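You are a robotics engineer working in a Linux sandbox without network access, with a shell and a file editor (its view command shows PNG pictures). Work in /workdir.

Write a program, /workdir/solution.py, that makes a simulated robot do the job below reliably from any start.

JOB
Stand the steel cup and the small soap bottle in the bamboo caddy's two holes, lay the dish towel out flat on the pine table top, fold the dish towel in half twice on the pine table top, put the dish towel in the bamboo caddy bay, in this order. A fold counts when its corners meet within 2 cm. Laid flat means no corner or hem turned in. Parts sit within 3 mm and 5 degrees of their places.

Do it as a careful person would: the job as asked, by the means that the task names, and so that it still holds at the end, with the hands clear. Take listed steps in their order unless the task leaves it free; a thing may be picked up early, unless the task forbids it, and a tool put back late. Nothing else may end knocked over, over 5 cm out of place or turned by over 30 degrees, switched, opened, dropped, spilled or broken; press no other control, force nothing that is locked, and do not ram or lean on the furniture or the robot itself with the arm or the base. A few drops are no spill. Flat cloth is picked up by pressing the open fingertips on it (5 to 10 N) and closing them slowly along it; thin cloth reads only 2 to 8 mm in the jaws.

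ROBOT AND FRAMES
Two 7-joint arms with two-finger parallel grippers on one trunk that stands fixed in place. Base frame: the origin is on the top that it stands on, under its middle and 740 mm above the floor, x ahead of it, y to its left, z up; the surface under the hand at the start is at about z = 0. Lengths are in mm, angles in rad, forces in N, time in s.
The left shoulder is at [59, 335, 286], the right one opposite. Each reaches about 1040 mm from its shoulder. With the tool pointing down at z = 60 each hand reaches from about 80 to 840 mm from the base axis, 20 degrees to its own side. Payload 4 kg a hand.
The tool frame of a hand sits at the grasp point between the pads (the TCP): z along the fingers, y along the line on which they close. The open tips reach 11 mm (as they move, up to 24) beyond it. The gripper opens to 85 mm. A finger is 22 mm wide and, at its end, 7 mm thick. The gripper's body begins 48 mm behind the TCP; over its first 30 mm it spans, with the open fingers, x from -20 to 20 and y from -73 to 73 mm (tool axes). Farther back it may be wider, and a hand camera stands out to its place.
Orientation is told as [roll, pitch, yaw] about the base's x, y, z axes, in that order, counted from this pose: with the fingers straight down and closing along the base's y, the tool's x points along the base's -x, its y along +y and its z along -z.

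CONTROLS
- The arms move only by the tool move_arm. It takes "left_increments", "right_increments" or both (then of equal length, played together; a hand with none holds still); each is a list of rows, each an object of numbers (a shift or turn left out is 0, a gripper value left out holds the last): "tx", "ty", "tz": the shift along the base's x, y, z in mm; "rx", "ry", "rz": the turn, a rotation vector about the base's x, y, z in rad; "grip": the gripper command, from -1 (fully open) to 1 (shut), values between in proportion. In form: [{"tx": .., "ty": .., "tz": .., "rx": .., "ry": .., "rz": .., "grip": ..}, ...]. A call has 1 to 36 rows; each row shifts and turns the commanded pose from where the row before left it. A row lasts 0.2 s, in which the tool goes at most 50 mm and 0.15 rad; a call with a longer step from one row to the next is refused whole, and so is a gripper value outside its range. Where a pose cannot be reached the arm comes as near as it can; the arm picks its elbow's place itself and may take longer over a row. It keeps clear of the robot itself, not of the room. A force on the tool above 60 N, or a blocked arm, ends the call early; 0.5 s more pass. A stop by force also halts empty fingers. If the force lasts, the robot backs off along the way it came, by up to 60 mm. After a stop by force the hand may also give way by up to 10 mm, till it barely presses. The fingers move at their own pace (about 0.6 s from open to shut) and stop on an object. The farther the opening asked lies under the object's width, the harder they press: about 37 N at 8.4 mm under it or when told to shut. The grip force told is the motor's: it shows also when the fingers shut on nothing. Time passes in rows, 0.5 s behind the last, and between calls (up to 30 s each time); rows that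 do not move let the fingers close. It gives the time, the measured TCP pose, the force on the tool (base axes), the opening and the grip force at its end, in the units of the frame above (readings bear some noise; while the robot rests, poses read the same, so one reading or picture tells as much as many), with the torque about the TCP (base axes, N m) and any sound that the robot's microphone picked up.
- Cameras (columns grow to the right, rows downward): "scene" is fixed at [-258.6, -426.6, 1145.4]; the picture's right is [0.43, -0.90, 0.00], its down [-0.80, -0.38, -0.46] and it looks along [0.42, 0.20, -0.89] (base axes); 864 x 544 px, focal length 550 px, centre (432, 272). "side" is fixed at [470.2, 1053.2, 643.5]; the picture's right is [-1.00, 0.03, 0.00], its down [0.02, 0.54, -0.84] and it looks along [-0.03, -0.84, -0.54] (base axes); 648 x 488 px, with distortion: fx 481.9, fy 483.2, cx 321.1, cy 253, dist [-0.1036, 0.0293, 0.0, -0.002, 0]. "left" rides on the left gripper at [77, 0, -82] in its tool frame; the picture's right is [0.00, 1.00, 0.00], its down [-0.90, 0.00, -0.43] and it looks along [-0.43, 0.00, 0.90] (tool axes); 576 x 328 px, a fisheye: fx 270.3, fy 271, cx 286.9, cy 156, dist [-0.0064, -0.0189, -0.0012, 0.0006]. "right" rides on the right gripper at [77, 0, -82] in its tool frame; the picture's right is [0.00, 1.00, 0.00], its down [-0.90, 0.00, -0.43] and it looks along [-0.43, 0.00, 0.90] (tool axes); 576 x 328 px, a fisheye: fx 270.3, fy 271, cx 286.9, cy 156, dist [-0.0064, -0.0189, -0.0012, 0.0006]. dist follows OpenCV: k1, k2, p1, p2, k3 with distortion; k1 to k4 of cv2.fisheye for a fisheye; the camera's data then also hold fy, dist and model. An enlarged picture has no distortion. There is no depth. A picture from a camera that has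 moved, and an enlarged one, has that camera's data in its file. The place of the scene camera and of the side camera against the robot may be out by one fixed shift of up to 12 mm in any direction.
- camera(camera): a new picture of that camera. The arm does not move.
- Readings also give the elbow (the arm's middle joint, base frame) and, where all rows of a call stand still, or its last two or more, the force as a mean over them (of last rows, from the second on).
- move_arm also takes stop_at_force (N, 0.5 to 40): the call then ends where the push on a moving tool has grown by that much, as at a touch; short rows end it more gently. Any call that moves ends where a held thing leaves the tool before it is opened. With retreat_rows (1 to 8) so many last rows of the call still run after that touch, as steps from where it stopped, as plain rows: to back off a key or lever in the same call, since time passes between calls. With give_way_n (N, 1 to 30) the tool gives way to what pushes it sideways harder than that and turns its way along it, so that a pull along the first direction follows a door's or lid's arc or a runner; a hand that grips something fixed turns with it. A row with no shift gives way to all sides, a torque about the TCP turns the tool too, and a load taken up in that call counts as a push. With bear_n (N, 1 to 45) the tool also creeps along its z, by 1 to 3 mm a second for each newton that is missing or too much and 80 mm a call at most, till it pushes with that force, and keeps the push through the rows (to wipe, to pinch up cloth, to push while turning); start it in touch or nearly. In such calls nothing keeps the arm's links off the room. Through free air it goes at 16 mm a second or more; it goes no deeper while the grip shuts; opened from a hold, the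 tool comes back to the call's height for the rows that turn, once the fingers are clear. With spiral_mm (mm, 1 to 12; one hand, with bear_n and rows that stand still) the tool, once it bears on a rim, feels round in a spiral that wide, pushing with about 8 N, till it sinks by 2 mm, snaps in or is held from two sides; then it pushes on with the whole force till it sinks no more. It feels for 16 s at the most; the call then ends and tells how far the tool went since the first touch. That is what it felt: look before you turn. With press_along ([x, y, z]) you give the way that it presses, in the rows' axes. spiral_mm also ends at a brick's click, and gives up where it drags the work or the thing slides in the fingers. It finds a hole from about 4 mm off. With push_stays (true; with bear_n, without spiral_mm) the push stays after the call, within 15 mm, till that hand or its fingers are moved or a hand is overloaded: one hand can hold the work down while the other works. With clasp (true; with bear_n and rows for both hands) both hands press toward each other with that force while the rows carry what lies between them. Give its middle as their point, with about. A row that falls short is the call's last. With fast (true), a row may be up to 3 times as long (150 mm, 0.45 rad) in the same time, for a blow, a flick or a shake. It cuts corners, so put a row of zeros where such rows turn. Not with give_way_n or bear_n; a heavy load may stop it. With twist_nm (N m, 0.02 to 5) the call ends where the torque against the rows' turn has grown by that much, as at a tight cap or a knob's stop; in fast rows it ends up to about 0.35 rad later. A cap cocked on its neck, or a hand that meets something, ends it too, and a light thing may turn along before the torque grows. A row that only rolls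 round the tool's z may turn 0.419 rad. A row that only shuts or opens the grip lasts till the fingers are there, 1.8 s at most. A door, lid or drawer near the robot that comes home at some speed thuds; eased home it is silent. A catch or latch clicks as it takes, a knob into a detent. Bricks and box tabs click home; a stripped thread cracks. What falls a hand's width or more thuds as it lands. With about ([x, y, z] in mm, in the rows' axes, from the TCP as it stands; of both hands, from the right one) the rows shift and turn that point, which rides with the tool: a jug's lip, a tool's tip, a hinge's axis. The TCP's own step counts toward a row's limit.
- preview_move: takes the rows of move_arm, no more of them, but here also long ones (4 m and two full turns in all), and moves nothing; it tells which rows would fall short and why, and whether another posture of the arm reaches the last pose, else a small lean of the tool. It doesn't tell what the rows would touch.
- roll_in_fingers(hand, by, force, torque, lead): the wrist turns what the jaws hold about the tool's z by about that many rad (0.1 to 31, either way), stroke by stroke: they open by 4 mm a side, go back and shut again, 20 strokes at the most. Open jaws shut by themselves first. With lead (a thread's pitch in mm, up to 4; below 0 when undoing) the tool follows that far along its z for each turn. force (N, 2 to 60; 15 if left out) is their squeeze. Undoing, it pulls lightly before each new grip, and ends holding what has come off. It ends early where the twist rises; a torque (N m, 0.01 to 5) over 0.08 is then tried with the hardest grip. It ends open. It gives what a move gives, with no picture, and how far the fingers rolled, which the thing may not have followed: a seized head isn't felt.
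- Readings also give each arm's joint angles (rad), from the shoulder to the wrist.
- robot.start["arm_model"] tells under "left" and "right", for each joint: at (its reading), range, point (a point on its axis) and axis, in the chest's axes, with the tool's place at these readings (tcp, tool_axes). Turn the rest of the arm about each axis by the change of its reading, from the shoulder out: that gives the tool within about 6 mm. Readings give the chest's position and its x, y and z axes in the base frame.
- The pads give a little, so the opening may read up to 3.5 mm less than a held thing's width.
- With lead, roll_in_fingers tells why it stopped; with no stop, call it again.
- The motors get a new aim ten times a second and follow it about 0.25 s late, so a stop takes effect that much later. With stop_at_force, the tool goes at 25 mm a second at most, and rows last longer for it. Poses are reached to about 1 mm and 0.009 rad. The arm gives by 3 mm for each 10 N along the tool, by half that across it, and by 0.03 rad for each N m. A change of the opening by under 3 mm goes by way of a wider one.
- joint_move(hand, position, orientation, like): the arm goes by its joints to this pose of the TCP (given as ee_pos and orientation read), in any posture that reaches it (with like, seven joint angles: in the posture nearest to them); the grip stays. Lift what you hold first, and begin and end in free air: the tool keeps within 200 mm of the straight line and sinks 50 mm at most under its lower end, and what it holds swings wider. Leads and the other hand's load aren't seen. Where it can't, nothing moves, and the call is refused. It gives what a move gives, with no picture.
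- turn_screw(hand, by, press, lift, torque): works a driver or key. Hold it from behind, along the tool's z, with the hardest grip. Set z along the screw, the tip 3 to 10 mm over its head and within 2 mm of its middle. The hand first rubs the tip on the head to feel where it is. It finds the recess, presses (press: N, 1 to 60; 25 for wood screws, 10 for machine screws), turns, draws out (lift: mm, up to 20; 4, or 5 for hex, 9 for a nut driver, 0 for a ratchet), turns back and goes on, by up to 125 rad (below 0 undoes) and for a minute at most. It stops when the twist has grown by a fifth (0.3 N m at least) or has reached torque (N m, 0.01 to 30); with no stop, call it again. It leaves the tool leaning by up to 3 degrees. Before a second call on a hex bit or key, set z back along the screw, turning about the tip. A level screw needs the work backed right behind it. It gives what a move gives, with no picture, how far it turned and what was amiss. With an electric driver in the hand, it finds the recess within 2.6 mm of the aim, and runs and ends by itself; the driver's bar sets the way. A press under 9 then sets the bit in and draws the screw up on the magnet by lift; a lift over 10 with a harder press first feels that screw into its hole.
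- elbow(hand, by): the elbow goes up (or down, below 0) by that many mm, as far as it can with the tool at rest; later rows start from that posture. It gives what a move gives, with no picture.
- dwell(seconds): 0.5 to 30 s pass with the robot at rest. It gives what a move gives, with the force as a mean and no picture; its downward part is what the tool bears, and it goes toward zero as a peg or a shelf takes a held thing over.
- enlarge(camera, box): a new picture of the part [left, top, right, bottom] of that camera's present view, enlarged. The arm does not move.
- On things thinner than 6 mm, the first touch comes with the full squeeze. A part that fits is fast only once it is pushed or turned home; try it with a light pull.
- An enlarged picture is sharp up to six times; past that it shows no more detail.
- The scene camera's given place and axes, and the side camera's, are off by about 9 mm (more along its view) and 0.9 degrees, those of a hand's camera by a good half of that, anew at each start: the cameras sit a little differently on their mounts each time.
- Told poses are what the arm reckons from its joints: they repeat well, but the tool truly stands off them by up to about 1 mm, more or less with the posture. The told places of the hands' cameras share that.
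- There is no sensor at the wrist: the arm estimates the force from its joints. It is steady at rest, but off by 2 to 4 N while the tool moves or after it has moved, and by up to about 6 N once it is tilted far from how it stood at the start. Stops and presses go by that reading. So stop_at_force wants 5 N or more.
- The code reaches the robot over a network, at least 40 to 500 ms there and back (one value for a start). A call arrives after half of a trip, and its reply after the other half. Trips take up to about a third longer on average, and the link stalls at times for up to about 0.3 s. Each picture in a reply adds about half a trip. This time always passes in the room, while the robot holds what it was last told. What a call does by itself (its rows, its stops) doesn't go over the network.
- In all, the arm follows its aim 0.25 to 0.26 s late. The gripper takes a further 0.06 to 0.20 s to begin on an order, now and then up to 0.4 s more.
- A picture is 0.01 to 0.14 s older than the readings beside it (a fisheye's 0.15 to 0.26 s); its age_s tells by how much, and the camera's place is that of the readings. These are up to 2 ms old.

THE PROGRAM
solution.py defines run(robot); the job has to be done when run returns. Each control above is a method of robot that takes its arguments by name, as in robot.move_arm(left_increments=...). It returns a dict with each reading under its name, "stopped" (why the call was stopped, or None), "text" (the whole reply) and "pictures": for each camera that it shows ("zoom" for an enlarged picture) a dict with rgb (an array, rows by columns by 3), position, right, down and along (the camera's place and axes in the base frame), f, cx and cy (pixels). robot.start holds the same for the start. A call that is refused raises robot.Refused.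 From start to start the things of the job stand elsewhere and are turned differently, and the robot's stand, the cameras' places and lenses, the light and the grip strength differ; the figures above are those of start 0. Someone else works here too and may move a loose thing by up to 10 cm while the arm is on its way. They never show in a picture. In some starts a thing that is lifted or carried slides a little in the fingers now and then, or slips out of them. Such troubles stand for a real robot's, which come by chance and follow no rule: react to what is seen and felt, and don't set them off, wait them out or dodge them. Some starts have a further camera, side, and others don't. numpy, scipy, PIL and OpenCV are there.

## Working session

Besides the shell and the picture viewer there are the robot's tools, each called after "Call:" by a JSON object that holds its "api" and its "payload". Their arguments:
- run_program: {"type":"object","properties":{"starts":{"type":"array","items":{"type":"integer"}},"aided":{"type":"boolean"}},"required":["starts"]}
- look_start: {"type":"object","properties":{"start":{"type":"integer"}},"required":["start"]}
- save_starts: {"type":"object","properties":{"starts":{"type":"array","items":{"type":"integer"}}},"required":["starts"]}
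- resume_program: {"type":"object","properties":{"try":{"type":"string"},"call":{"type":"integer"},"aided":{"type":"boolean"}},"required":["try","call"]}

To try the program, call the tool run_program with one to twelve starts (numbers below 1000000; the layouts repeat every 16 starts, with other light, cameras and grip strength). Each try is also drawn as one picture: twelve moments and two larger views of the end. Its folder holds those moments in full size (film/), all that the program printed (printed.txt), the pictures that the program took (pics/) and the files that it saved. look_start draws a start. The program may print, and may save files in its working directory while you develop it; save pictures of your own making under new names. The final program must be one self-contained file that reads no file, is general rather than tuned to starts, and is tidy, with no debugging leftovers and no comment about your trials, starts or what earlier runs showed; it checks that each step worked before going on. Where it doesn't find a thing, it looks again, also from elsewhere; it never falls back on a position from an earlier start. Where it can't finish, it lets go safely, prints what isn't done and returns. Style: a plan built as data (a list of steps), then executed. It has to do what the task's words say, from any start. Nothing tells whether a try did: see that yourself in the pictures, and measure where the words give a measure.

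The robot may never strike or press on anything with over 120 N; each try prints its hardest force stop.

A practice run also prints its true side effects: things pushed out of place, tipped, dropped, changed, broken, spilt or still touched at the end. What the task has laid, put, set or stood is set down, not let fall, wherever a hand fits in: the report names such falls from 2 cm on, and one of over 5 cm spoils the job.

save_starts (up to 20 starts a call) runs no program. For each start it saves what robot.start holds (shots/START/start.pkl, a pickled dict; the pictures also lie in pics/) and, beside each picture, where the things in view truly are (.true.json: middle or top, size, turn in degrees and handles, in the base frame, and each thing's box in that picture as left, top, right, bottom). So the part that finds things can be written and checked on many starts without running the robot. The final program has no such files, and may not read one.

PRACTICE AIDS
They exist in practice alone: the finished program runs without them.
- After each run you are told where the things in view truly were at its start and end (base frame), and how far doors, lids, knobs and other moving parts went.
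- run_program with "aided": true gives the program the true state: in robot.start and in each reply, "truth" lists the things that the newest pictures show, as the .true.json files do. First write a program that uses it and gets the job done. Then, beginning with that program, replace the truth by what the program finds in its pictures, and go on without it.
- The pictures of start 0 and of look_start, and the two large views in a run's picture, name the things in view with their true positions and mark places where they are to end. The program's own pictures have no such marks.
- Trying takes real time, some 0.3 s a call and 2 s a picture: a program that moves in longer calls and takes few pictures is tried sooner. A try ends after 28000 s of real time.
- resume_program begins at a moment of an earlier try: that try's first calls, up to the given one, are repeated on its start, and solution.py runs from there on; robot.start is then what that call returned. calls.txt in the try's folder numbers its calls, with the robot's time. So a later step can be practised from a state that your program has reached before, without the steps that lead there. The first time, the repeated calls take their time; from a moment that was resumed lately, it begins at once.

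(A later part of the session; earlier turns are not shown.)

```bash
cd /workdir && cat dev/p9_job.py && grep -n "out of reach" dev/p*.py && grep -n "does not lie flat" dev/p*.py
```

```text
# ---------------------------------------------------------------- the job

@dataclass
class Step:
    """`do` is to bring about what `done` then looks for, and `undo` frees the hands if it fails.

    A step that `builds_on_last` is tried again only while the result of the one before it is still there.
    """
    name: str
    do: Callable
    done: Callable
    tries: int
    undo: Callable = lambda: None
    builds_on_last: bool = False


def make_plan(body):
    site = Site(body, Eyes(body))
    hands, porter = ClothHands(site), Porter(site)
    spreader, folder, stower = Spreader(hands), Folder(hands), Stower(hands)
    G.update(site=site, hands=hands, eyes=site.eyes)  # dev
    return [
        Step("find the caddy, the cup and the bottle", site.survey, site.knows_all, 3),
        Step("stand the cup in its hole", partial(porter.stand, CUP), partial(site.stands_in_hole, CUP), 6),
        Step("stand the bottle in its hole", partial(porter.stand, BOTTLE), partial(site.stands_in_hole, BOTTLE), 6),
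        Step("lay the towel out flat", spreader.spread, spreader.lies_flat, 16, hands.let_go),
        Step("fold the towel in half", folder.once, partial(folder.meets, strip_misfit), 24, hands.let_go, True),
        Step("fold the towel in half again", folder.twice, partial(folder.meets, packet_misfit), 24, hands.let_go, True),
        Step("put the towel in the bay", stower.stow, stower.lies_in_bay, 16, hands.let_go, True),
    ]


def worked(action):
    """Whether an action ran through and, if it is a check, found what it looked for."""
    try:
        outcome = action()
    except Exception as trouble:
        note("TROUBLE", repr(trouble), "" if isinstance(trouble, Trouble) else __import__("traceback").format_exc())  # dev
        print(f"  {trouble}")
        return False
    return outcome is None or bool(outcome)


def execute(plan, time_left):
    """Works through the plan, trying steps again while there is time; gives the steps that are left undone."""
    index = 0
    while index < len(plan) and plan[index].tries:
        step = plan[index]
        step.tries -= 1
        on_step(step)  # dev
        print(step.name)
        if not worked(step.do):
            worked(step.undo)
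        elif worked(step.done):
            index += 1
            continue
        if time_left() < 0:
            break
        while plan[index].builds_on_last and not worked(plan[index - 1].done):
            index -= 1
    return plan[index:]


def run(robot):
    body = Body(robot)
    undone = execute(make_plan(body), body.time_left)
    print("Not done: " + "; ".join(step.name for step in undone) if undone else "The job is done.")
dev/p6_v1.py:77:            raise Trouble(f"the {vessel.name} is out of reach")
dev/p6_v2.py:77:            raise Trouble(f"the {vessel.name} is out of reach")
dev/p6_vessel.py:77:            raise Trouble(f"the {vessel.name} is out of reach")
dev/p6_vessel.py:111:            raise Trouble(f"the fallen {vessel.name} is out of reach")
dev/p7_old.py:217:        """A pinch at a corner, the poses after it and the heading at which to hold the hem; None if out of reach."""
dev/p7_old.py:229:        False if they are out of reach.
dev/p7_towel.py:214:            raise Trouble("the towel's corner is out of reach")
dev/p7_towel.py:391:                raise Trouble("the towel in the bay is out of reach")
dev/p7_towel.py:459:        """A pinch at a corner, the poses after it and the heading at which to hold the hem; None if out of reach."""
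dev/p7_towel.py:470:        """Pinches two tips; gives each hand's plan, or None if the tips are out of reach."""
dev/p7_towel.py:492:        """Lifts the towel by two tips, draws the hem between them taut and lays it out; False if they are out of reach."""
dev/p7_v10.py:334:                raise Trouble("the towel in the bay is out of reach")
dev/p7_v10.py:391:        """A pinch at a corner, the poses after it and the heading at which to hold the hem; None if out of reach."""
dev/p7_v10.py:402:        """Pinches two tips; gives each hand's plan, or None if the tips are out of reach."""
dev/p7_v10.py:424:        """Lifts the towel by two tips, draws the hem between them taut and lays it out; False if they are out of reach."""
dev/p7_v11.py:337:                raise Trouble("the towel in the bay is out of reach")
dev/p7_v11.py:400:        """A pinch at a corner, the poses after it and the heading at which to hold the hem; None if out of reach."""
dev/p7_v11.py:411:        """Pinches two tips; gives each hand's plan, or None if the tips are out of reach."""
dev/p7_v11.py:433:        """Lifts the towel by two tips, draws the hem between them taut and lays it out; False if they are out of reach."""
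dev/p7_v12.py:212:            raise Trouble("the towel's corner is out of reach")
dev/p7_v12.py:360:                raise Trouble("the towel in the bay is out of reach")
dev/p7_v12.py:427:        """A pinch at a corner, the poses after it and the heading at which to hold the hem; None if out of reach."""
dev/p7_v12.py:438:        """Pinches two tips; gives each hand's plan, or None if the tips are out of reach."""
dev/p7_v12.py:460:        """Lifts the towel by two tips, draws the hem between them taut and lays it out; False if they are out of reach."""
dev/p7_v2.py:317:        """A pinch at a corner, the poses after it and the heading at which to hold the hem; None if out of reach."""
dev/p7_v2.py:328:        """Lifts the towel by two tips, draws the hem between them taut and lays it down; False if they are out of reach."""
dev/p7_v2.py:408:            raise Trouble("the towel's corners are out of reach")
dev/p7_v2.py:420:            raise Trouble("the towel's end is out of reach")
dev/p7_v2.py:449:            raise Trouble("the folded towel is out of reach")
dev/p7_v3.py:242:            raise Trouble("the corner is out of reach")
dev/p7_v3.py:373:        """A pinch at a corner, the poses after it and the heading at which to hold the hem; None if out of reach."""
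dev/p7_v3.py:384:        """Lifts the towel by two tips, draws the hem between them taut and lays it down; False if they are out of reach."""
dev/p7_v3.py:462:            raise Trouble("the towel's ends are out of reach")
dev/p7_v3.py:496:            raise Trouble("the towel's end is out of reach")
dev/p7_v3.py:546:            raise Trouble("the folded towel is out of reach")
dev/p7_v4.py:311:        """A pinch at a corner, the poses after it and the heading at which to hold the hem; None if out of reach."""
dev/p7_v4.py:324:        Gives the headings of the hands and half their distance, or None if the tips are out of reach.
dev/p7_v4.py:374:        """Lays the towel out by two tips; False if they are out of reach."""
dev/p7_v5.py:330:        """A pinch at a corner, the poses after it and the heading at which to hold the hem; None if out of reach."""
dev/p7_v5.py:341:        """Pinches two tips; gives each hand's plan, or None if the tips are out of reach."""
dev/p7_v5.py:363:        """Lifts the towel by two tips, draws the hem between them taut and lays it out; False if they are out of reach."""
dev/p7_v6.py:352:        """A pinch at a corner, the poses after it and the heading at which to hold the hem; None if out of reach."""
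dev/p7_v6.py:363:        """Pinches two tips; gives each hand's plan, or None if the tips are out of reach."""
dev/p7_v6.py:385:        """Lifts the towel by two tips, draws the hem between them taut and lays it out; False if they are out of reach."""
dev/p7_v7.py:173:            raise Trouble("the fold is out of reach")
dev/p7_v7.py:365:        """A pinch at a corner, the poses after it and the heading at which to hold the hem; None if out of reach."""
dev/p7_v7.py:376:        """Pinches two tips; gives each hand's plan, or None if the tips are out of reach."""
dev/p7_v7.py:398:        """Lifts the towel by two tips, draws the hem between them taut and lays it out; False if they are out of reach."""
dev/p7_v8.py:312:                raise Trouble("the towel's corners are out of reach")
dev/p7_v8.py:371:        """A pinch at a corner, the poses after it and the heading at which to hold the hem; None if out of reach."""
dev/p7_v8.py:382:        """Pinches two tips; gives each hand's plan, or None if the tips are out of reach."""
dev/p7_v8.py:404:        """Lifts the towel by two tips, draws the hem between them taut and lays it out; False if they are out of reach."""
dev/p7_v9.py:356:        """A pinch at a corner, the poses after it and the heading at which to hold the hem; None if out of reach."""
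dev/p7_v9.py:367:        """Pinches two tips; gives each hand's plan, or None if the tips are out of reach."""
dev/p7_v9.py:389:        """Lifts the towel by two tips, draws the hem between them taut and lays it out; False if they are out of reach."""
dev/p8_fold.py:79:                raise Trouble("the towel's middle is out of reach")
dev/p8_fold.py:113:            raise Trouble("the towel's end is out of reach")
dev/p8_fold.py:178:                raise Trouble("the towel's fold is out of reach")
dev/p8_v1.py:65:                raise Trouble("the far hem is out of reach")
dev/p8_v1.py:88:            raise Trouble("the towel's end is out of reach")
dev/p8_v1.py:145:            raise Trouble("the towel is out of reach")
dev/p8_v1.py:177:            raise Trouble("the towel's fold is out of reach")
dev/p8_v10.py:77:                raise Trouble("the towel's middle is out of reach")
dev/p8_v10.py:110:            raise Trouble("the towel's end is out of reach")
dev/p8_v10.py:157:                raise Trouble("the towel's fold is out of reach")
dev/p8_v11.py:79:                raise Trouble("the towel's middle is out of reach")
dev/p8_v11.py:112:            raise Trouble("the towel's end is out of reach")
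dev/p8_v11.py:181:                raise Trouble("the towel's fold is out of reach")
dev/p8_v2.py:66:                raise Trouble("the far hem is out of reach")
dev/p8_v2.py:91:            raise Trouble("the towel's end is out of reach")
dev/p8_v2.py:144:            raise Trouble("the towel is out of reach")
dev/p8_v2.py:176:            raise Trouble("the towel's fold is out of reach")
dev/p8_v3.py:74:                raise Trouble("the towel's middle is out of reach")
dev/p8_v3.py:106:                raise Trouble("the far hem is out of reach")
dev/p8_v3.py:142:            raise Trouble("the towel's end is out of reach")
dev/p8_v3.py:199:            raise Trouble("the folded towel is out of reach")
dev/p8_v3.py:218:            raise Trouble("the towel is out of reach")
dev/p8_v3.py:252:            raise Trouble("the towel's fold is out of reach")
dev/p8_v4.py:81:                raise Trouble("the towel's middle is out of reach")
dev/p8_v4.py:106:            raise Trouble("the towel's end is out of reach")
dev/p8_v4.py:159:            raise Trouble("the towel is out of reach")
dev/p8_v4.py:193:            raise Trouble("the towel's fold is out of reach")
dev/p8_v5.py:53:                raise Trouble("the towel's middle is out of reach")
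dev/p8_v5.py:85:            raise Trouble("the towel's end is out of reach")
dev/p8_v5.py:128:            raise Trouble("the folded towel is out of reach")
dev/p8_v5.py:155:            raise Trouble("the folded towel is out of reach")
dev/p8_v6.py:53:                raise Trouble("the towel's middle is out of reach")
dev/p8_v6.py:88:            raise Trouble("the towel's end is out of reach")
dev/p8_v6.py:139:            raise Trouble("the folded towel is out of reach")
dev/p8_v7.py:53:                raise Trouble("the towel's middle is out of reach")
dev/p8_v7.py:85:            raise Trouble("the towel's end is out of reach")
dev/p8_v7.py:140:            raise Trouble("the towel is out of reach")
dev/p8_v7.py:171:            raise Trouble("the towel's fold is out of reach")
dev/p8_v8.py:53:                raise Trouble("the towel's middle is out of reach")
dev/p8_v8.py:85:            raise Trouble("the towel's end is out of reach")
dev/p8_v8.py:134:            raise Trouble("the folded towel is out of reach")
dev/p8_v8.py:162:            raise Trouble("the towel is out of reach")
dev/p8_v8.py:195:            raise Trouble("the towel's fold is out of reach")
dev/p8_v9.py:72:                raise Trouble("the towel's middle is out of reach")
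dev/p8_v9.py:105:            raise Trouble("the towel's end is out of reach")
dev/p8_v9.py:162:            raise Trouble("the towel is out of reach")
dev/p8_v9.py:198:                raise Trouble("the towel's fold is out of reach")
dev/p7_towel.py:348:        raise Trouble("the towel does not lie flat")
dev/p7_v10.py:308:        raise Trouble("the towel does not lie flat")
dev/p7_v11.py:311:        raise Trouble("the towel does not lie flat")
dev/p7_v12.py:332:        raise Trouble("the towel does not lie flat")
dev/p7_v2.py:273:        raise Trouble("the towel does not lie flat")
dev/p7_v3.py:320:        raise Trouble("the towel does not lie flat")
dev/p7_v5.py:275:        raise Trouble("the towel does not lie flat")
dev/p7_v6.py:297:        raise Trouble("the towel does not lie flat")
dev/p7_v7.py:310:        raise Trouble("the towel does not lie flat")
dev/p7_v8.py:301:        raise Trouble("the towel does not lie flat")
dev/p7_v9.py:301:        raise Trouble("the towel does not lie flat")
```

View /workdir/runs/061_start343/film.png

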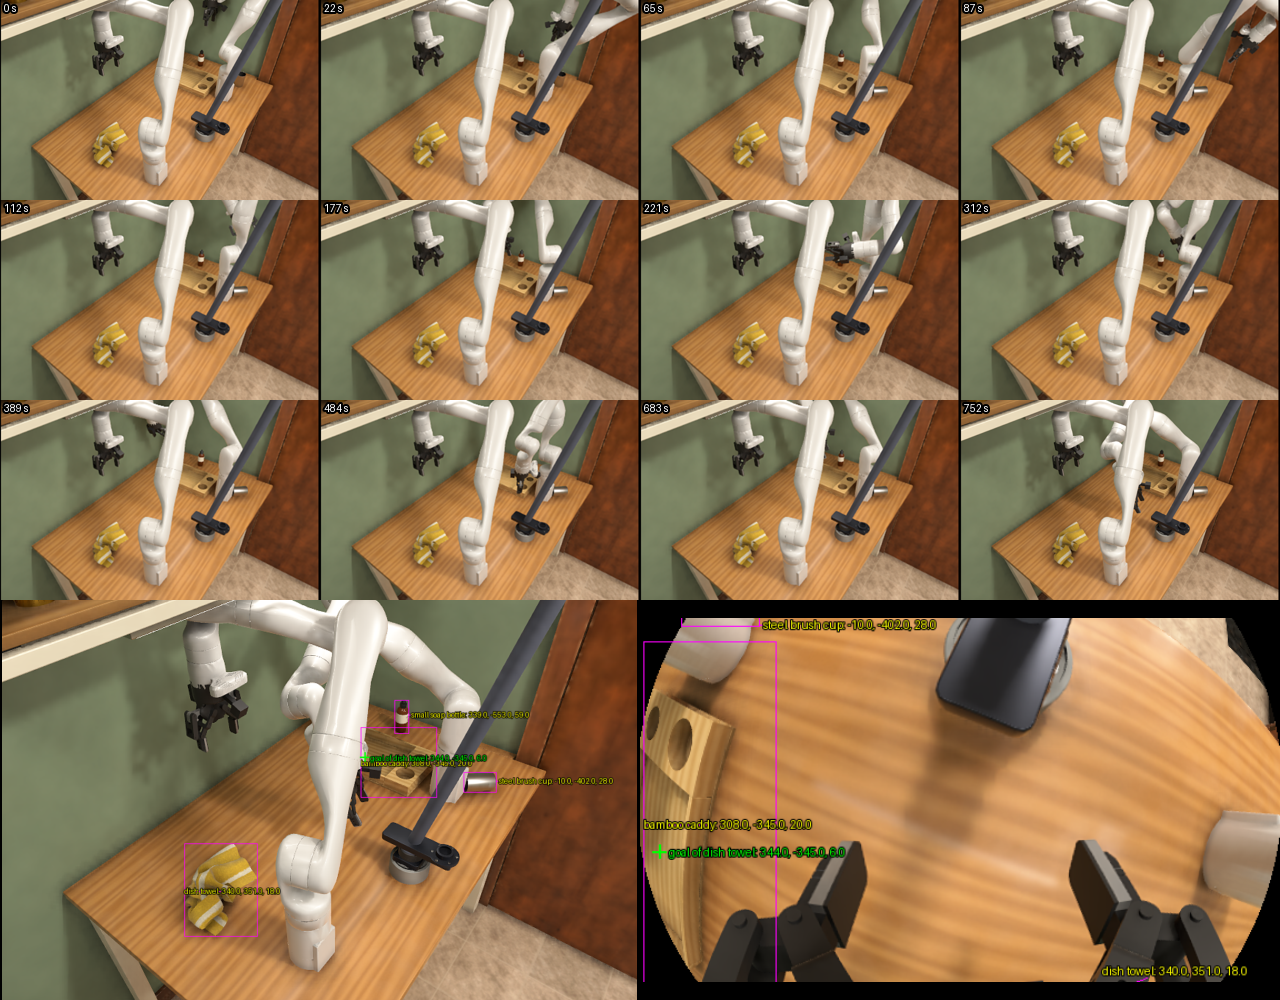

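View /workdir/runs/061_start345/film.png

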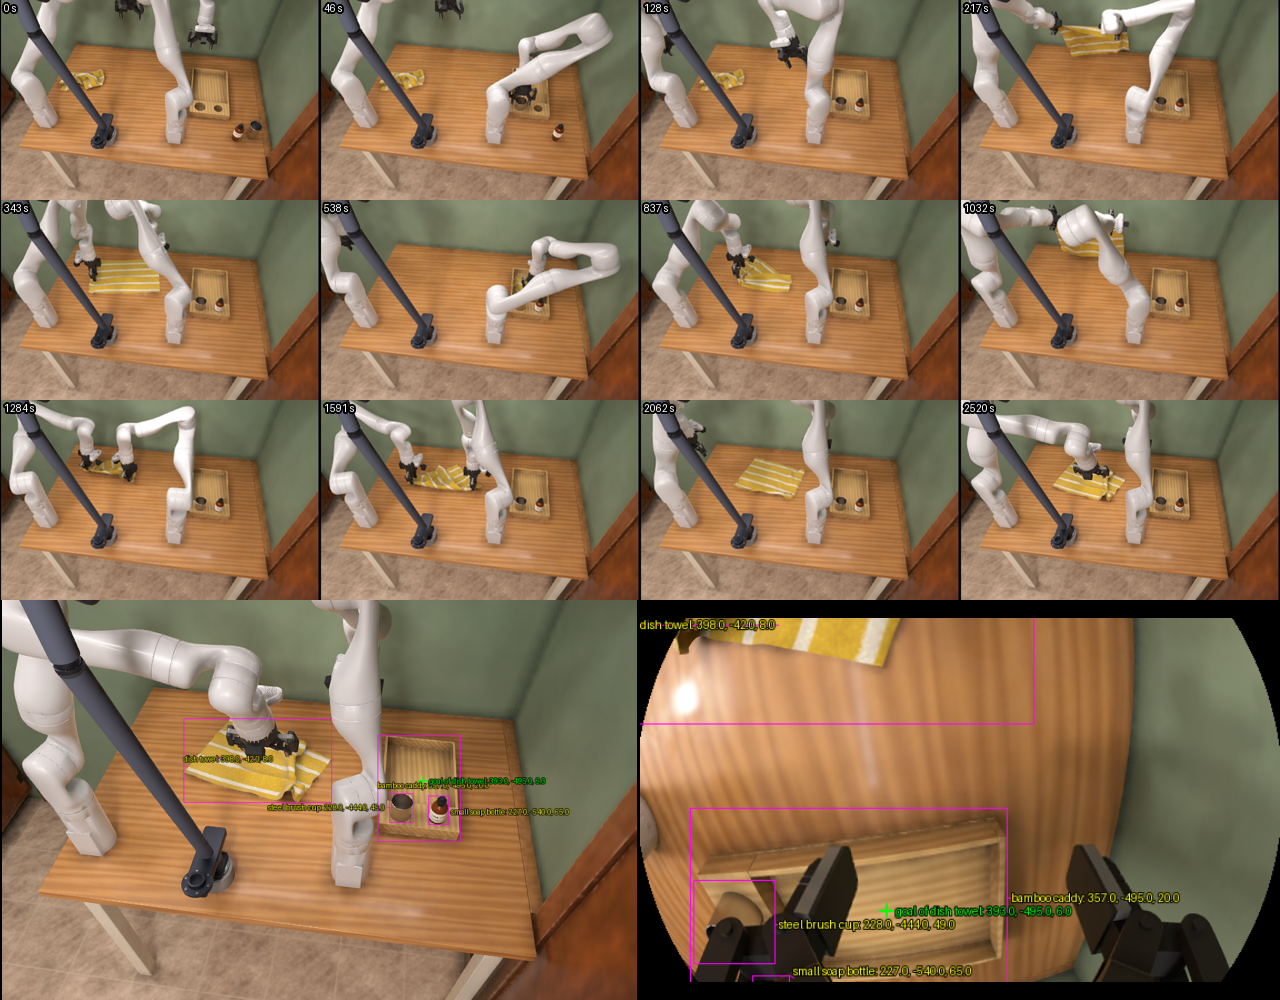

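```bash
cd /workdir && grep -v "# dev" dev/p8_fold.py | head -330
```

```text
# ---------------------------------------------------------------- folding the towel

SPINE_INSET, SPINE_OFFSET, END_INSET, END_OFFSET = 31.0, 2.5, 62.0, 3.0
END_BITE, OVERSHOOT, BOTH_LAYERS = Bite(50, 58, 3, 1, 8), 4.0, (3.0, 10.0)
ROUND_TIME = 400.0
DOUBLING = ((240, 160), (240, 145), (130, 105), (60, 62), (0, 8))


def fills(cloth, length, width, slack, share=0.85):
    """Whether the towel's outline is a rectangle of about this size."""
    sides = cloth.box()[1:3]
    return np.abs(np.subtract(sides, (length, width))).max() < slack and cloth.area > share * length * width


def is_strip(cloth):
    return fills(cloth, TOWEL_LENGTH + 8, TOWEL_WIDTH / 2 + 8, 28)


def is_packet(cloth):
    return fills(cloth, TOWEL_LENGTH / 2 + 8, TOWEL_WIDTH / 2 + 8, 24)


def strip_misfit(cloth):
    """How far the corners of the towel folded once are from meeting; below 1 they do."""
    if not is_strip(cloth):
        return np.inf
    return max(*(cloth.lag(corner) / 13.5 for corner in cloth.sides()[0]), (cloth.box()[2] - TOWEL_WIDTH / 2 - 5) / 8)


def packet_misfit(cloth):
    """How far the corners of the towel folded twice are from meeting; below 1 they do."""
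    if not is_packet(cloth):
        return np.inf
    (_, length, width, _), corner = cloth.box(), cloth.sides()[0][0]
    return max(cloth.lag(corner) / 12.5, corner.blunt / 7,
               (length - TOWEL_LENGTH / 2 - 3) / 7.5, (width - TOWEL_WIDTH / 2 - 5.5) / 6)


def square_to(a, b, side):
    """The direction square to the line between two corners that points to this side."""
    normal = across(unit(b.p - a.p))
    return normal * np.sign(normal @ side)


def folding(pinch, goal, outward, lean):
    """Poses that carry a pinched edge over and lay it on an edge that faces `outward`."""
    way, half = unit(goal - pinch.edge), dist(goal, pinch.edge) / 2
    end, top = goal - (pinch.bite.depth - OVERSHOOT) * outward, 0.88 * (half - pinch.bite.depth)
    marks = ((pinch.middle() + 8 * way, 22, 0), (goal - half * way, top, 0.5), (end - 45 * way, 64, 0.9),
             (end - 14 * way, 34, 1), (end, 14, 1))
    return [tips_at(xy, height, tipped(pinch.turned(share * outward + (1 - share) * pinch.inward), way, share * lean))
            for xy, height, share in marks]


class Folder:
    """Folds the towel along its length by hanging it from its middle line, then lays the right end on the left one."""

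    def __init__(self, hands):
        self.hands, self.body, self.misses = hands, hands.body, 0

    def meets(self, misfit):
        """Whether the folded towel's corners meet; after some rounds, ever more of a doubt is let pass."""
        cloth = self.hands.survey()
        on_table = self.hands.site.caddy.in_bay(cloth.outline()).max() < -20
        limit = 1 + 0.05 * max(self.hands.rounds - 2, 0) if self.body.time_left() > ROUND_TIME else 4
        return on_table and misfit(cloth) < limit

    def pinch_spine(self, doubling):
        """Pinches both ends of the towel's middle line; gives the poses by which each hand is to double it."""
        hands = self.hands
        ends = hands.survey().spine(SPINE_INSET)
        ahead, plans = across(unit(ends[1] - ends[0])), {}
        ends = [end - SPINE_OFFSET * ahead for end in ends]
        hands.park("left")
        for hand, end in zip(HANDS, ends):
            plans[hand] = hands.plan(hand, ((pinch, doubling(pinch)) for pinch in pinches(hand, end, ahead, MIDDLE_BITE, SQUARE)))
            if not plans[hand]:
                raise Trouble("the towel's middle is out of reach")
            hands.set_on(*plans[hand], stripes=True)
        hands.close(*(pinch for pinch, _ in plans.values()))
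        return {hand: doubling(pinch) for hand, (pinch, _) in plans.items()}

    def doubling(self, pinch):
        """Poses that lift a pinched line till the halves hang from it, and draw them out together."""
        line, R = pinch.middle(), grip_frame(pinch.heading, pinch.lean)
        end = np.array([self.hands.home[0] + 265, line[1]])
        return [tips_at(line, z, R) for z in (30, 155)] + [tips_at(end - back * AHEAD, z, R) for back, z in DOUBLING]

    def once(self):
        hands, body = self.hands, self.body
        paths = self.pinch_spine(self.doubling)
        body.move({hand: path[1:3] for hand, path in paths.items()}, stride=20, rest=2)
        hands.check_holds(HANDS)
        body.move({hand: path[3:] for hand, path in paths.items()}, stride=14, rest=1)
        hands.spot, self.misses = hands.home + [200, 0], 0
        hands.draw_out(HANDS, 24)
        hands.rise(HANDS)

    def twice(self):
        hands, body, hand = self.hands, self.body, "left"
        cloth = hands.survey()
        left, right = zip(*cloth.sides())
        inward, outward = square_to(*right, LEFT), square_to(*left, LEFT)
        edge, goal = (cloth.edge_at(hems.p + inset * unit(fold.p - hems.p) - 20 * out, out)
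                      for (hems, fold), inset, out in ((right, END_INSET, -inward), (left, END_INSET + END_OFFSET, outward)))
        hands.park(other_hand(hand), 130)
        bite = replace(END_BITE, slide=END_BITE.slide + 6 * min(self.misses, 1))
        plan = hands.plan(hand, ((pinch, folding(pinch, goal, outward, lean), lean)
                                 for lean, pinch in product((0.0, -0.3), pinches(hand, edge, inward, bite))))
        if not plan:
            raise Trouble("the towel's end is out of reach")
        pinch, _, lean = plan
        shift = hands.set_on(*plan[:2])
        hands.close(pinch, force=8)
        if not BOTH_LAYERS[0] - 0.5 * self.misses < body.gap(hand) < BOTH_LAYERS[1] + self.misses:
            self.misses += 1
            hands.release([hand], [hand], -(END_BITE.depth + 18) * inward, 7)
            raise Trouble("the fingers hold but one of the two layers")
        body.move({hand: folding(pinch, goal + shift, outward, lean)[:3]}, stride=16, rest=2)
        slid = cloth.shift_to(Cloth([hands.eyes.picture(hand)], body.room), goal, 90, 34)
        goal = goal + (shift if slid is None or not slid.any() else slid)
        body.move({hand: folding(pinch, goal, outward, lean)[3:]}, stride=14, rest=1)
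        hands.spot = goal - TOWEL_LENGTH / 4 * outward
        hands.release([hand], [hand], (END_BITE.depth + 18) * outward, 11)


# ---------------------------------------------------------------- putting the towel in the bay

FOLD_BITE, MOST_LAG = Bite(24, 32, 8, 1), 15.0
INTO_BAY = ((200, 45, 0.2), (80, 62, 0.2), (-20, 62, 0.15), (-78, 56, 0.1), (-62, 20, 0.1))


class Stower:
    """Pinches the folded towel at its last fold and draws it over the caddy's rim, so that its layers trail together.

    INTO_BAY gives the fingertips' places across the bay, their heights and their lean.
    """

    def __init__(self, hands):
        self.hands, self.body, self.site, self.hand = hands, hands.body, hands.site, "right"

    def lag(self):
        """How far the top layer of the folded towel in the bay falls short; None if it does not lie there folded."""
        cloth = self.hands.survey()
        inside = self.site.caddy.in_bay(cloth.outline_at(CADDY_TOP)).min() > -14
        return cloth.lag(cloth.sides()[0][0]) if inside and fills(cloth, 198, 156, 30, 0.8) else None

    def lies_in_bay(self):
        """Whether the towel lies folded in the bay, with its corners together unless there is no time to do it over."""
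        lag = self.lag()
        return lag is not None and (lag < MOST_LAG + 3 or self.body.time_left() < 2.5 * ROUND_TIME)

    def drawing(self, pinch, aside):
        """Poses that take the held fold over the rim and through the bay, till the free end has dropped into it."""
        caddy = self.site.caddy
        back = across(toward(caddy.yaw))
        frame = pinch.turned(back, pinch.lean)
        path = [tips_at(caddy.place(BAY_MIDDLE + [aside, v]), z, tipped(frame, back, lean)) for v, z, lean in INTO_BAY]
        return [pinch.closing(0, 25).shifted(at(-12 * pinch.inward, 0), 0), *path]

    def stow(self):
        hands, body, hand = self.hands, self.body, self.hand
        hands.park("left")
        self.site.inspect_caddy()
        cloth = hands.survey()
        middle, _, _, outward = cloth.box()
        hands.park("left", 130)
        ways = product((0, 18, -18, 32, -32), pinches(hand, cloth.edge_at(middle, outward), -outward, FOLD_BITE))
        with self.site.caddy_open():
            plan = hands.plan(hand, ((pinch, self.drawing(pinch, aside)) for aside, pinch in ways))
            if not plan:
                raise Trouble("the towel's fold is out of reach")
            pinch, path = plan
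            hands.set_on(pinch, path)
            hands.close(pinch)
            body.move({hand: path[:3]}, stride=14)
            hands.check_holds([hand])
            hands.spot = self.site.caddy.place(BAY_MIDDLE)
            body.move({hand: path[3:-1]}, stride=12, rest=1)
            body.move({hand: path[-1:]}, stride=6, rest=1)
            hands.draw_out([hand], 26)
        for attempt in range(3):
            lag = self.lag()
            if lag is None or attempt and lag < MOST_LAG:
                return
            try:
                self.smooth(lag, np.clip(lag - 7, 8 if attempt else 12, 24))
            except Trouble:
                hands.let_go()

    def smooth(self, lag, length):
        """Strokes the upper layers, which the pinch draws back, out to the other corners again."""
        hands, hand, corner = self.hands, self.hand, self.hands.cloth.sides()[0][0]
        start = corner.p + (lag + 46) * corner.long + 30 * corner.short
        with self.site.caddy_open():
            first, last = hands.stroke(hand, start, start - length * corner.long, CADDY_FLOOR)
            hands.touch(hand, first)
            poses = [first, *blend(first, last, int(np.ceil(length / 4)))]
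            self.body.play({hand: [*map(row_between, poses, poses[1:]), STILL]}, bear_n=4, press_along=[0, 0, -1])
            hands.rise([hand])
```

```bash
cd /workdir && head -c 3500 runs/061_start343/calls.txt; echo; echo ....; grep -n -B7 -A3 "blocked" runs/061_start345/calls.txt | cut -c1-260 | head -40; echo; sed -n 300,470p dev/p7_towel.py | grep -v "# dev"
```

```text
1 0.1 s enlarge
2 1.0 s enlarge
3 1.7 s camera
4 8.5 s joint_move
5 16.9 s joint_move
6 18.1 s move_arm
7 18.3 s enlarge
8 22.2 s move_arm
9 24.2 s move_arm
10 24.4 s enlarge
11 29.1 s move_arm
12 29.5 s enlarge
13 35.2 s joint_move
14 36.5 s joint_move
15 38.5 s move_arm
16 38.6 s enlarge
17 39.6 s move_arm
18 42.3 s move_arm
19 44.1 s move_arm
20 45.7 s move_arm
21 52.9 s joint_move
22 55.9 s joint_move
23 59.0 s joint_move
24 61.5 s joint_move
25 65.2 s joint_move
26 67.2 s joint_move
27 69.1 s joint_move
28 70.3 s move_arm
29 71.4 s move_arm
30 72.8 s move_arm
31 73.7 s move_arm
32 74.7 s move_arm
33 79.1 s joint_move
34 82.0 s joint_move
35 83.9 s joint_move
36 85.8 s joint_move
37 87.0 s move_arm
38 87.2 s enlarge
39 90.4 s joint_move
40 92.8 s joint_move
41 95.5 s joint_move
42 97.9 s joint_move
43 99.7 s joint_move
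44 100.9 s move_arm
45 101.1 s enlarge
46 103.5 s move_arm
47 105.6 s move_arm
48 105.7 s enlarge
49 112.1 s joint_move
50 116.9 s joint_move
51 118.8 s joint_move
52 120.8 s joint_move
53 122.1 s move_arm
54 122.2 s enlarge
55 136.9 s joint_move
56 138.1 s move_arm
57 138.3 s enlarge
58 141.2 s move_arm
59 141.4 s enlarge
60 144.6 s joint_move
61 146.6 s joint_move
62 148.6 s joint_move
63 151.7 s joint_move
64 155.1 s joint_move
65 157.2 s joint_move
66 158.4 s move_arm
67 158.6 s enlarge
68 167.3 s joint_move
69 169.8 s joint_move
70 173.3 s joint_move
71 176.7 s joint_move
72 178.0 s move_arm
73 178.1 s enlarge
74 181.6 s move_arm
75 181.7 s enlarge
76 184.9 s joint_move
77 186.2 s move_arm
78 186.3 s enlarge
79 189.2 s move_arm
80 189.3 s enlarge
81 192.7 s joint_move
82 195.7 s joint_move
83 198.1 s joint_move
84 200.6 s joint_move
85 202.7 s joint_move
86 203.9 s move_arm
87 204.0 s enlarge
88 208.9 s joint_move
89 212.4 s joint_move
90 215.0 s joint_move
91 218.4 s joint_move
92 220.8 s joint_move
93 222.6 s joint_move
94 224.3 s joint_move
95 226.2 s joint_move
96 227.4 s move_arm
97 227.5 s enlarge
98 230.1 s joint_move
99 232.6 s joint_move
100 235.9 s joint_move
101 239.2 s joint_move
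102 240.9 s joint_move
103 242.1 s move_arm
104 242.2 s enlarge
105 245.9 s move_arm
106 246.1 s enlarge
107 250.7 s joint_move
108 256.0 s joint_move
109 258.9 s joint_move
110 261.8 s joint_move
111 263.1 s move_arm
112 263.2 s enlarge
113 277.9 s joint_move
114 279.1 s move_arm
115 279.3 s enlarge
116 282.3 s move_arm
117 282.4 s enlarge
118 285.9 s joint_move
119 287.9 s joint_move
120 291.8 s joint_move
121 295.4 s joint_move
122 296.6 s move_arm
123 296.8 s enlarge
124 304.6 s joint_move
125 308.2 s joint_move
126 311.9 s joint_move
127 314.4 s joint_move
128 315.7 s move_arm
129 315.8 s enlarge
130 319.3 s move_arm
131 319.4 s enlarge
132 322.6 s joint_move
133 323.8 s move_arm
134 324.0 s enlarge
135 326.8 s move_arm
136 326.9 s enlarge
137 329.7 s joint_move
138 332.0 s joint_move
139 336.0 s joint_move
140 338.1 s joint_move
141 339.4 s move_arm
142 339.5 s enlarge
143 343.5 s joint_move
144 345.4 s joint_move
145 349.0 s joint_move
146 352.0 s joint_move
147 353.3 s move_arm
148 353.4 s enlarge
149 357.2 s joint_move
150 360.4 s joint_move
151 363.7 s joint_move
152 365.5 s joint_move
153 367.4 s joint_move
154 368.6 s move_arm
155 368.8 s enlarge
156 371.3 s move_arm
157 373.3 s move_arm
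158 373.4 s enlarge
159 377.3 s joint_move
160 380.0 s joint_move
161 382.6 s joint_move
162 386.0 s joint_move
163 389.4 s joint_move
164 390.7 s move_arm
165 390.8 s enlarge
166 405.5 s joint_move
167 406.8 s move_arm
168 406.9 
....

        self.hands, self.body = hands, hands.body
        self.flips, self.too_wide = 0, False

    def lies_flat(self):
        """Whether the towel lies flat at its place; after many lays a corner with a set crease is let pass."""
        cloth = self.hands.survey()
        in_place = dist(cloth.middle(), self.hands.home + [TOWEL_WIDTH / 2, 0]) < 70 and abs(cloth.box()[3][0]) < 0.22
        return in_place and flaw(cloth) < MOST_FLAW + 0.8 * np.clip(self.flips - FUSSY_LAYS + 1, 0, 3)

    def spread(self):
        """Lays the towel out by the ends of a hem, again and again; where that gets no further, pulls at it."""
        hands, last, best, vain, self.flips = self.hands, None, 0.0, 0, 0
        hands.rounds += 1
        for count in range(MOST_ROUNDS):
            self.iron_corners()
            if self.lies_flat():
                return
            if self.body.time_left() < 0:
                break
            cloth = hands.survey()
            vain = vain + 1 if cloth.share < min(best + 0.04, 0.92) else 0
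            best = max(best, cloth.share)
            patience = int(cloth.share > 0.6 or self.too_wide) + int(cloth.share > 0.8)
            if cloth.share < (0.28 if last == "pull" and count > 1 else 0.32) or vain > patience:
                hems, best = [], 0.0
            elif cloth.share > 0.8:
                hems = cloth.sides()[::-1 if last == "lay" else 1]
                self.flips += last == "lay" and cloth.share > 0.92
            elif is_strip(cloth):
                hems = cloth.sides()
            else:
                hems = [ends for _, ends in sorted(cloth.hems(), key=self.liking)[:-4:-1]]
            layered = vain or cloth.share < 0.8 and (count > 2 or hands.rounds > 1 and cloth.share < 0.62)
            peel = is_packet(cloth) or is_strip(cloth) or layered and self.body.random.random() < 0.6
            stubborn, last, self.too_wide = count > 1 and last != "pull", None, False
            try:
                if self.fetch(cloth):
                    best, vain = 0.0, 0
                elif any(self.lay(ends, TOP_BITE if peel else HEM_BITE) for ends in hems):
                    last = "lay"
                else:
                    self.pull(cloth, peel and cloth.share < 0.4, stubborn)
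                    last = "pull"
            except Trouble as trouble:
                best -= 0.05
                hands.let_go()
        raise Trouble("the towel does not lie flat")

    def iron_corners(self):
        """Presses out the corners that curl up on a towel that is all but flat."""
        for _ in range(2):
            cloth = self.hands.survey()
            if cloth.share < 0.95 or cloth.bluntest().blunt < MOST_CURL:
                return
            try:
                self.hands.iron(cloth.bluntest())
            except Trouble:
                self.hands.let_go()
                return
            if self.hands.survey().bluntest().blunt > cloth.bluntest().blunt - 2:
                return

    def liking(self, hem):
        """The merit of a hem for laying the towel out; some chance in it keeps a vain try from being repeated."""
        merit, ends = hem
        if self.too_wide and all(end.p[0] < self.hands.home[0] + 110 for end in ends):
            merit -= 4
        return merit - 0.4 * sum(turns_over(*pair) for pair in zip(HANDS, ends)) + 0.5 * self.body.random.random()

    def fetch(self, cloth):
        """Draws the towel out of the caddy's bay by its top layer; False if it does not lie there."""
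        hands, hand, grid = self.hands, "right", cloth.grid
        depth = np.minimum(ndimage.distance_transform_edt(cloth.mask, grid.step), hands.site.caddy.in_bay(grid.xy) - 30)
        if depth.max() < 12:
            return False
        place = self.body.random.choice(grid.xy[depth > 0.7 * depth.max()])

        def plans():
            for beyond, inward in product((200, 100), (LEFT, AHEAD)):
                goal = hands.home + [150, beyond]
                for pinch in pinches(hand, place, inward, MIDDLE_BITE, SQUARE):
                    marks = ((place, 60), (place + 50 * LEFT, 140), ((place + goal) / 2, 140), (goal - 40 * LEFT, 40), (goal, 8))
                    yield pinch, [tips_at(xy, z, grip_frame(pinch.heading, pinch.lean)) for xy, z in marks]

        hands.park(other_hand(hand), 170)
        with hands.site.caddy_open():
            plan = hands.plan(hand, plans())
            if not plan:
                raise Trouble("the towel in the bay is out of reach")
            hands.set_on(*plan, doubting=False)
            hands.close(plan[0])
            self.body.move({hand: plan[1]}, stride=25)
        hands.spot = hands.tips(hand)[:2] - 150 * LEFT
        hands.release([hand])
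        return True

    def pull(self, cloth, peel, stubborn):
        """Draws a tip at the side of a heap across the table, or peels its top layer off, which opens the heap.

        A stubborn heap is lifted high on the way, so that it falls open.
        """
        hands, middle, home, outline = self.hands, cloth.middle(), self.hands.home, cloth.outline()
        chance = self.body.random
        side = "right" if middle[1] > home[1] + 60 else "left"
        way = unit(home + [160, 380 if side == "left" else -200] - middle)
        bound = home[1] - 200 if side == "right" else self.body.room.right + TABLE_SIZE[1] - 160
        goal = middle + min(PULL, (bound - middle[1]) / way[1]) * way
        length = unit(np.subtract(*max(combinations(outline[::12], 2), key=lambda ends: dist(*ends))))
        aside = unit(2 * np.copysign(1, across(length) @ way) * across(length) + way)
        aside = unit(-2 * way - AHEAD) if peel else aside
        if cloth.share > 0.4:
            tips = sorted(cloth.tips(), key=lambda tip: 120 * chance.random() - tip.p[0] - 400 * tip.score)
        else:
            tips = sorted((tip for tip in cloth.tips() if (tip.p - middle) @ aside > 15),
                          key=lambda tip: 40 * chance.random() - tip.p @ aside - 60 * tip.score)
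        holds = [(hem_point(cloth, tip), tip.short) for tip in tips]
        rank = len(holds) if is_packet(cloth) else chance.integers(6 if peel or cloth.share > 0.4 else 3)
        holds.insert(rank, (outline[np.argmax(outline @ aside)], -aside))
        holds.append((outline[np.argmax(outline @ way)], -way))
        bite = TOP_BITE if peel else Bite(chance.uniform(42, 52), 54)
        lifts = ((350, 0.9), (210, 0.0), (90, 0.0))[0 if stubborn else 1 if peel or cloth.share > 0.4 else 2:]

        def plans(hand, hold):
            for (high, lean), pinch in product(lifts, pinches(hand, *hold, bite)):
                frame = pinch.turned(pinch.inward - 0.7 * way)
                top = tips_at((0.6 + lean / 3) * (pinch.middle() - goal) + goal, high, tipped(frame, AHEAD, lean))
                yield pinch, [pinch.closing(0, 40), top, tips_at(goal - 40 * way, 40, frame), tips_at(goal, 8, frame)]

        for hold, hand in product(holds, (side, other_hand(side))):
            hands.park(other_hand(hand), 170 * (side == "right"))
            plan = hands.plan(hand, plans(hand, hold))
            if plan:
                break
        else:
            raise Trouble("no side of the towel is in reach")
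        hands.set_on(*plan, doubting=False)
        hands.close(plan[0])
        self.body.move({hand: plan[1]}, stride=25)
        hands.release([hand])
        hands.spot = goal - 200 * way

    def laying(self, hand, heading, half, leans):
        """Poses that hang the towel before the wall, draw it toward the robot onto the table and sweep its hem out."""
        end, y = self.hands.home + [HEM_BITE.depth, SIDES[hand] * half]
        far, (high, low, last) = min(end + TOWEL_WIDTH + 60, self.body.room.back - 32), leans
        marks = ((far - 30, HANG_HEIGHT + 10, high), (far, HANG_HEIGHT - 20, high), (end + 50, 25, low + 0.2), (end, 8, low))
        poses = [tips_at((x, y), z, tipped(grip_frame(heading), AHEAD, angle)) for x, z, angle in marks]
        return poses + sweeping(np.array([end, y]), -SWEEP_LENGTH * AHEAD, 3.5, poses[-1].R, last)

    def layings(self, hand, heading, half):
        for low, last, high in product((0.0, -0.15, -0.3, -0.45), (0.0, 0.2), (1.05, 0.85, 1.2)):
            yield with_rise(self.laying(hand, heading, half, (high, low, last)))

    def plan_hang(self, hand, corner, half, over, bite):
        """A pinch at a corner, the poses after it and the heading at which to hold the hem; None if out of reach."""
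        def plans():
            for pinch in pinches(hand, hem_point(self.hands.cloth, corner), corner.short, bite):
                heading = -SIDES[hand] * np.pi / 2 * np.sign(toward(pinch.heading) @ corner.long)
                lifted = tips_at(over + [0, SIDES[hand] * half], HANG_HEIGHT, tipped(grip_frame(heading), AHEAD, 0.9))
                for leans in ((1.05, 0.0, 0.0), (1.05, -0.15, 0.2)):
                    yield pinch, [pinch.closing(0, 50), lifted, *self.laying(hand, heading, HALF_HEM, leans)], heading

        return self.hands.plan(hand, plans())

    def pinch_hem(self, ends, half, bite):
        """Pinches two tips; gives each hand's plan, or None if the tips are out of reach."""
```

```bash
cd /workdir && sed -n 55,215p dev/p6_vessel.py | grep -v "# dev"; grep -n "def plan" -A22 dev/p7_towel.py | grep -v "# dev" | head -60; grep -n "home" dev/p7_towel.py | head -20
```

```text
        return between if self.body.room.clearance(feet, np.array([vessel.radius]), vessel.name).min() > 10 else None

    def plan(self, vessel, place, hole):
        """The holds at both ends and the level way between them; no way where the arm has to change its posture."""
        best = (0, None)
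        for lean in LEANS:
            pairs = list(product(self.holds(vessel, lean, lambda hold: hold.taking(place)),
                                 self.holds(vessel, lean, lambda hold: hold.placing(hole))))
            pairs.sort(key=lambda pair: abs(pair[0][1].heading - pair[1][1].heading))
            for (first_merit, first), (last_merit, last) in pairs[:8]:
                options = [(min(first_merit, last_merit, 18) / 2, (first, [], last))]
                for height in (LOW_CARRY, HIGH_CARRY):
                    taking, placing = first.taking(place, height), last.placing(hole, height)
                    between = self.arc(taking[-1], placing[0], vessel)
                    if between:
                        merit = self.merit([*taking, between, *placing])
                        options.append((merit, (first, [taking[-1], between, placing[0]], last)))
                        break
                best = max(best, *options, key=lambda option: option[0])
                if best[0] >= 12:
                    return best[1]
        if best[1] is None:
            raise Trouble(f"the {vessel.name} is out of reach")
        return best[1]

    def stand(self, vessel):
        """Takes a vessel to its hole."""
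        site = self.site
        fallen = vessel not in site.places and site.locate(vessel)
        if fallen:
            self.stand_up(vessel, *fallen)
        place, hole = site.places[vessel], site.caddy.place(vessel.hole)
        self.body.target = vessel.name
        first, way, last = self.plan(vessel, place, hole)
        with self.handling(first, place):
            self.grasp(first, place, [*way, *last.placing(hole)] if way else first.taking(place)[2:])
            self.lift(way[0].p[2] if way else vessel.grip_height + SWUNG_CARRY)
            self.check_grip(vessel)
            self.carry(way, last, hole)
            self.check_grip(vessel)
            self.insert(last, hole)

    def stand_up(self, vessel, middle, axis):
        """Picks a fallen vessel up by its upper end and stands it where it stood at first."""
        body, hand, home = self.body, self.hand, self.site.homes[vessel]
        grip = at(middle + (vessel.grip_height - 8 - vessel.height / 2) * axis, CUP.radius)

        def plans():
            for tilt, side, room in product((0.7, 0.45, 0.95, 0.2), (-1, 1), (30, 18)):
                down = Pose(grip, grip_frame(bearing(side * axis), -side * tilt), 2 * vessel.radius + room)
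                holds = self.holds(vessel, side * (np.pi / 2 - tilt), lambda hold: hold.taking(home))
                if holds:
                    yield [down.shifted(110 * UP, down.gap), down], (), holds[0][1]

        plan = body.choose(hand, plans(), 8)
        if not plan:
            raise Trouble(f"the fallen {vessel.name} is out of reach")
        (over, down), _, hold = plan
        with self.handling(hold, home):
            body.reach(hand, [over, down])
            body.move({hand: [down.shifted(45 * UP)]}, stride=25)
            self.seize(vessel, down)
            self.lift(over.p[2])
            self.check_grip(vessel)
            self.carry([], hold, home)
            self.set_down(vessel)
        self.site.note_vessel(vessel, home)

    @contextmanager
    def handling(self, hold, place):
        """Ends with the fingers open and clear; after a trouble, what is still in them is first stood at the place."""
        body, hand, vessel = self.body, self.hand, hold.vessel
        try:
            yield
        except Trouble:
            if 6 < body.gap(hand) < 2 * vessel.radius + 4:
                if dist(body.pose(hand).p[:2], place) > 30:
                    self.lift(vessel.grip_height + SWUNG_CARRY + 20)
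                    self.carry([], hold, place)
                self.set_down(vessel)
            raise
        finally:
            self.let_go(hold)

    def check_grip(self, vessel):
        if abs(self.body.gap(self.hand) - 2 * vessel.radius + 1) > 4:
            raise Trouble(f"the {vessel.name} is not firmly in the fingers")

    def grasp(self, hold, place, later):
        """Grips the vessel after a close look at it."""
        body, hand, vessel = self.body, self.hand, hold.vessel
        body.reach(hand, [hold.over(place, 0, FULL_GAP)], [hold.pose(place, 0), *later])
        seen = fit_vessel(self.eyes.picture(hand), vessel, place, 24)
        self.site.note_vessel(vessel, seen)
        if seen is None or dist(seen, place) > 9:
            raise Trouble(f"the {vessel.name} has moved")
        body.move({hand: [hold.over(seen)]})
        try:
            self.seize(vessel, hold.pose(seen, 0))
        finally:
            self.site.note_vessel(vessel, None)

    def seize(self, vessel, pose):
        if self.body.move({self.hand: [pose]}, stride=10, stop_at_force=8):
            raise Trouble(f"the hand met something on its way down to the {vessel.name}")
        self.body.set_gap([self.hand], 0)
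        self.check_grip(vessel)

    def lift(self, z):
        self.body.move({self.hand: [self.body.pose(self.hand).at_height(z)]}, stride=20, rest=1)

    def carry(self, way, hold, goal):
        """Brings the lifted vessel over the goal, along the level way if there is one."""
        body, hand = self.body, self.hand
        if way:
            body.move({hand: way[1:]}, stride=30)
        else:
            body.chains[hand].load = hold.load()
            body.reach(hand, [hold.pose(goal, SWUNG_CARRY)], [hold.pose(goal, LOW_CARRY)])
            body.chains[hand].load = NO_LOAD
        body.move({hand: [hold.pose(goal, LOW_CARRY)]}, stride=25, rest=1)

    def set_down(self, vessel):
        lowest = self.body.pose(self.hand).at_height(vessel.grip_height - 25)
        self.body.move({self.hand: [lowest]}, stride=5, stop_at_force=6)

    def insert(self, hold, hole):
        """Lowers the vessel till it touches, and feels for the hole if it stands on the rim."""
        body, hand = self.body, self.hand

        def on_rim():
            return body.pose(hand).p[2] - hold.vessel.grip_height > CADDY_TOP - 12

        body.move({hand: [hold.pose(hole, -4)]}, stride=5, stop_at_force=6)
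        if on_rim():
            body.play({hand: [STILL] * 3}, bear_n=8, spiral_mm=7, press_along=[0, 0, -1])
            body.move({hand: [body.pose(hand).at_height(hold.vessel.grip_height - 4)]}, stride=5, stop_at_force=6)
        if on_rim():
            raise Trouble(f"the {hold.vessel.name} does not go into its hole")

    def let_go(self, hold):
        """Opens the fingers and lifts them clear of the vessel."""
        body, hand = self.body, self.hand
        body.chains[hand].load = NO_LOAD
        if body.gap(hand) < 2 * hold.vessel.radius + 10:
            body.set_gap([hand], 2 * hold.vessel.radius + 16)
        here = body.pose(hand)
        body.move({hand: [here.at_height(max(here.p[2], hold.over(here.p, CADDY_FLOOR).p[2]))]}, stride=20)
        body.set_gap([hand], FULL_GAP)
        body.target = None
157:    def plan(self, hand, ways):
158-        """Of the ways (pinch, poses after it, ...), the first with room for the arm; None if there is none."""
159-        plan = self.body.choose(hand, ((way[0].approach(), with_rise(way[1]), way) for way in ways), enough=12)
160-        return plan and plan[2]
161-
162-    def touch(self, hand, down):
163-        """Lowers the fingertips onto the table or the cloth."""
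164-        self.body.move({hand: [down.shifted(18 * UP, down.gap)]}, stride=30)
165-        if not self.body.move({hand: [down.shifted(-15 * UP)]}, stride=5, stop_at_force=6):
166-            raise Trouble("the fingertips met no table")
167-
168-    def set_on(self, pinch, later, stripes=False, doubting=True):
169-        """Sets the open fingers on the place of a pinch after a close look at it; gives how far off it lay."""
170-        body, hand = self.body, pinch.hand
171-        body.reach(hand, pinch.approach(), with_rise(later))
172-        shift = self.cloth.shift_to(Cloth([self.eyes.picture(hand)], body.room), pinch.edge, stripes=stripes)
174-        self.in_doubt[hand] = doubting and shift is None and not self.in_doubt[hand]
175-        if self.in_doubt[hand]:
176-            raise Trouble("the towel seems to have moved")
177-        shift = np.zeros(2) if shift is None else shift
178-        pinch.edge = pinch.edge + shift
179-        self.touch(hand, pinch.approach()[-1])
--
380:        def plans():
381-            for beyond, inward in product((200, 100), (LEFT, AHEAD)):
382-                goal = hands.home + [150, beyond]
383-                for pinch in pinches(hand, place, inward, MIDDLE_BITE, SQUARE):
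384-                    marks = ((place, 60), (place + 50 * LEFT, 140), ((place + goal) / 2, 140), (goal - 40 * LEFT, 40), (goal, 8))
385-                    yield pinch, [tips_at(xy, z, grip_frame(pinch.heading, pinch.lean)) for xy, z in marks]
386-
387-        hands.park(other_hand(hand), 170)
388-        with hands.site.caddy_open():
389-            plan = hands.plan(hand, plans())
390-            if not plan:
391-                raise Trouble("the towel in the bay is out of reach")
393-            hands.set_on(*plan, doubting=False)
394-            hands.close(plan[0])
395-            self.body.move({hand: plan[1]}, stride=25)
396-        hands.spot = hands.tips(hand)[:2] - 150 * LEFT
397-        hands.release([hand])
398-        return True
399-
400-    def pull(self, cloth, peel, stubborn):
401-        """Draws a tip at the side of a heap across the table, or peels its top layer off, which opens the heap.
402-
--
426:        def plans(hand, hold):
427-            for (high, lean), pinch in product(lifts, pinches(hand, *hold, bite)):
428-                frame = pinch.turned(pinch.inward - 0.7 * way)
429-                top = tips_at((0.6 + lean / 3) * (pinch.middle() - goal) + goal, high, tipped(frame, AHEAD, lean))
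430-                yield pinch, [pinch.closing(0, 40), top, tips_at(goal - 40 * way, 40, frame), tips_at(goal, 8, frame)]
431-
432-        for hold, hand in product(holds, (side, other_hand(side))):
433-            hands.park(other_hand(hand), 170 * (side == "right"))
434-            plan = hands.plan(hand, plans(hand, hold))
435-            if plan:
436-                break
437-        else:
438-            raise Trouble("no side of the towel is in reach")
440-        hands.set_on(*plan, doubting=False)
99:    def home(self):
106:        body, here, middle = self.body, self.body.pose(hand), self.home[1] + SIDES[hand] * farther
131:            hand, views = "left" if spot[1] > self.home[1] - 170 else "right", []
220:        hand, inward = "left" if corner.p[1] > self.home[1] else "right", unit(corner.long + corner.short)
250:                    xy = self.home + [ahead, xy[1] - self.home[1] if len(holding) > 1 else SIDES[hand] * 150]
257:                tops = [here.at_height(max(here.p[2], z)).shifted(at(aside * unit(self.home + [140, 0] - here.p[:2]), 0))
306:        in_place = dist(cloth.middle(), self.hands.home + [TOWEL_WIDTH / 2, 0]) < 70 and abs(cloth.box()[3][0]) < 0.22
368:        if self.too_wide and all(end.p[0] < self.hands.home[0] + 110 for end in ends):
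382:                goal = hands.home + [150, beyond]
405:        hands, middle, home, outline = self.hands, cloth.middle(), self.hands.home, cloth.outline()
407:        side = "right" if middle[1] > home[1] + 60 else "left"
408:        way = unit(home + [160, 380 if side == "left" else -200] - middle)
409:        bound = home[1] - 200 if side == "right" else self.body.room.right + TABLE_SIZE[1] - 160
448:        end, y = self.hands.home + [HEM_BITE.depth, SIDES[hand] * half]
473:        at_wall = np.array([self.body.room.back - 70, hands.home[1]])
515:        hands.spot = hands.home + [TOWEL_WIDTH / 2, 0]
```

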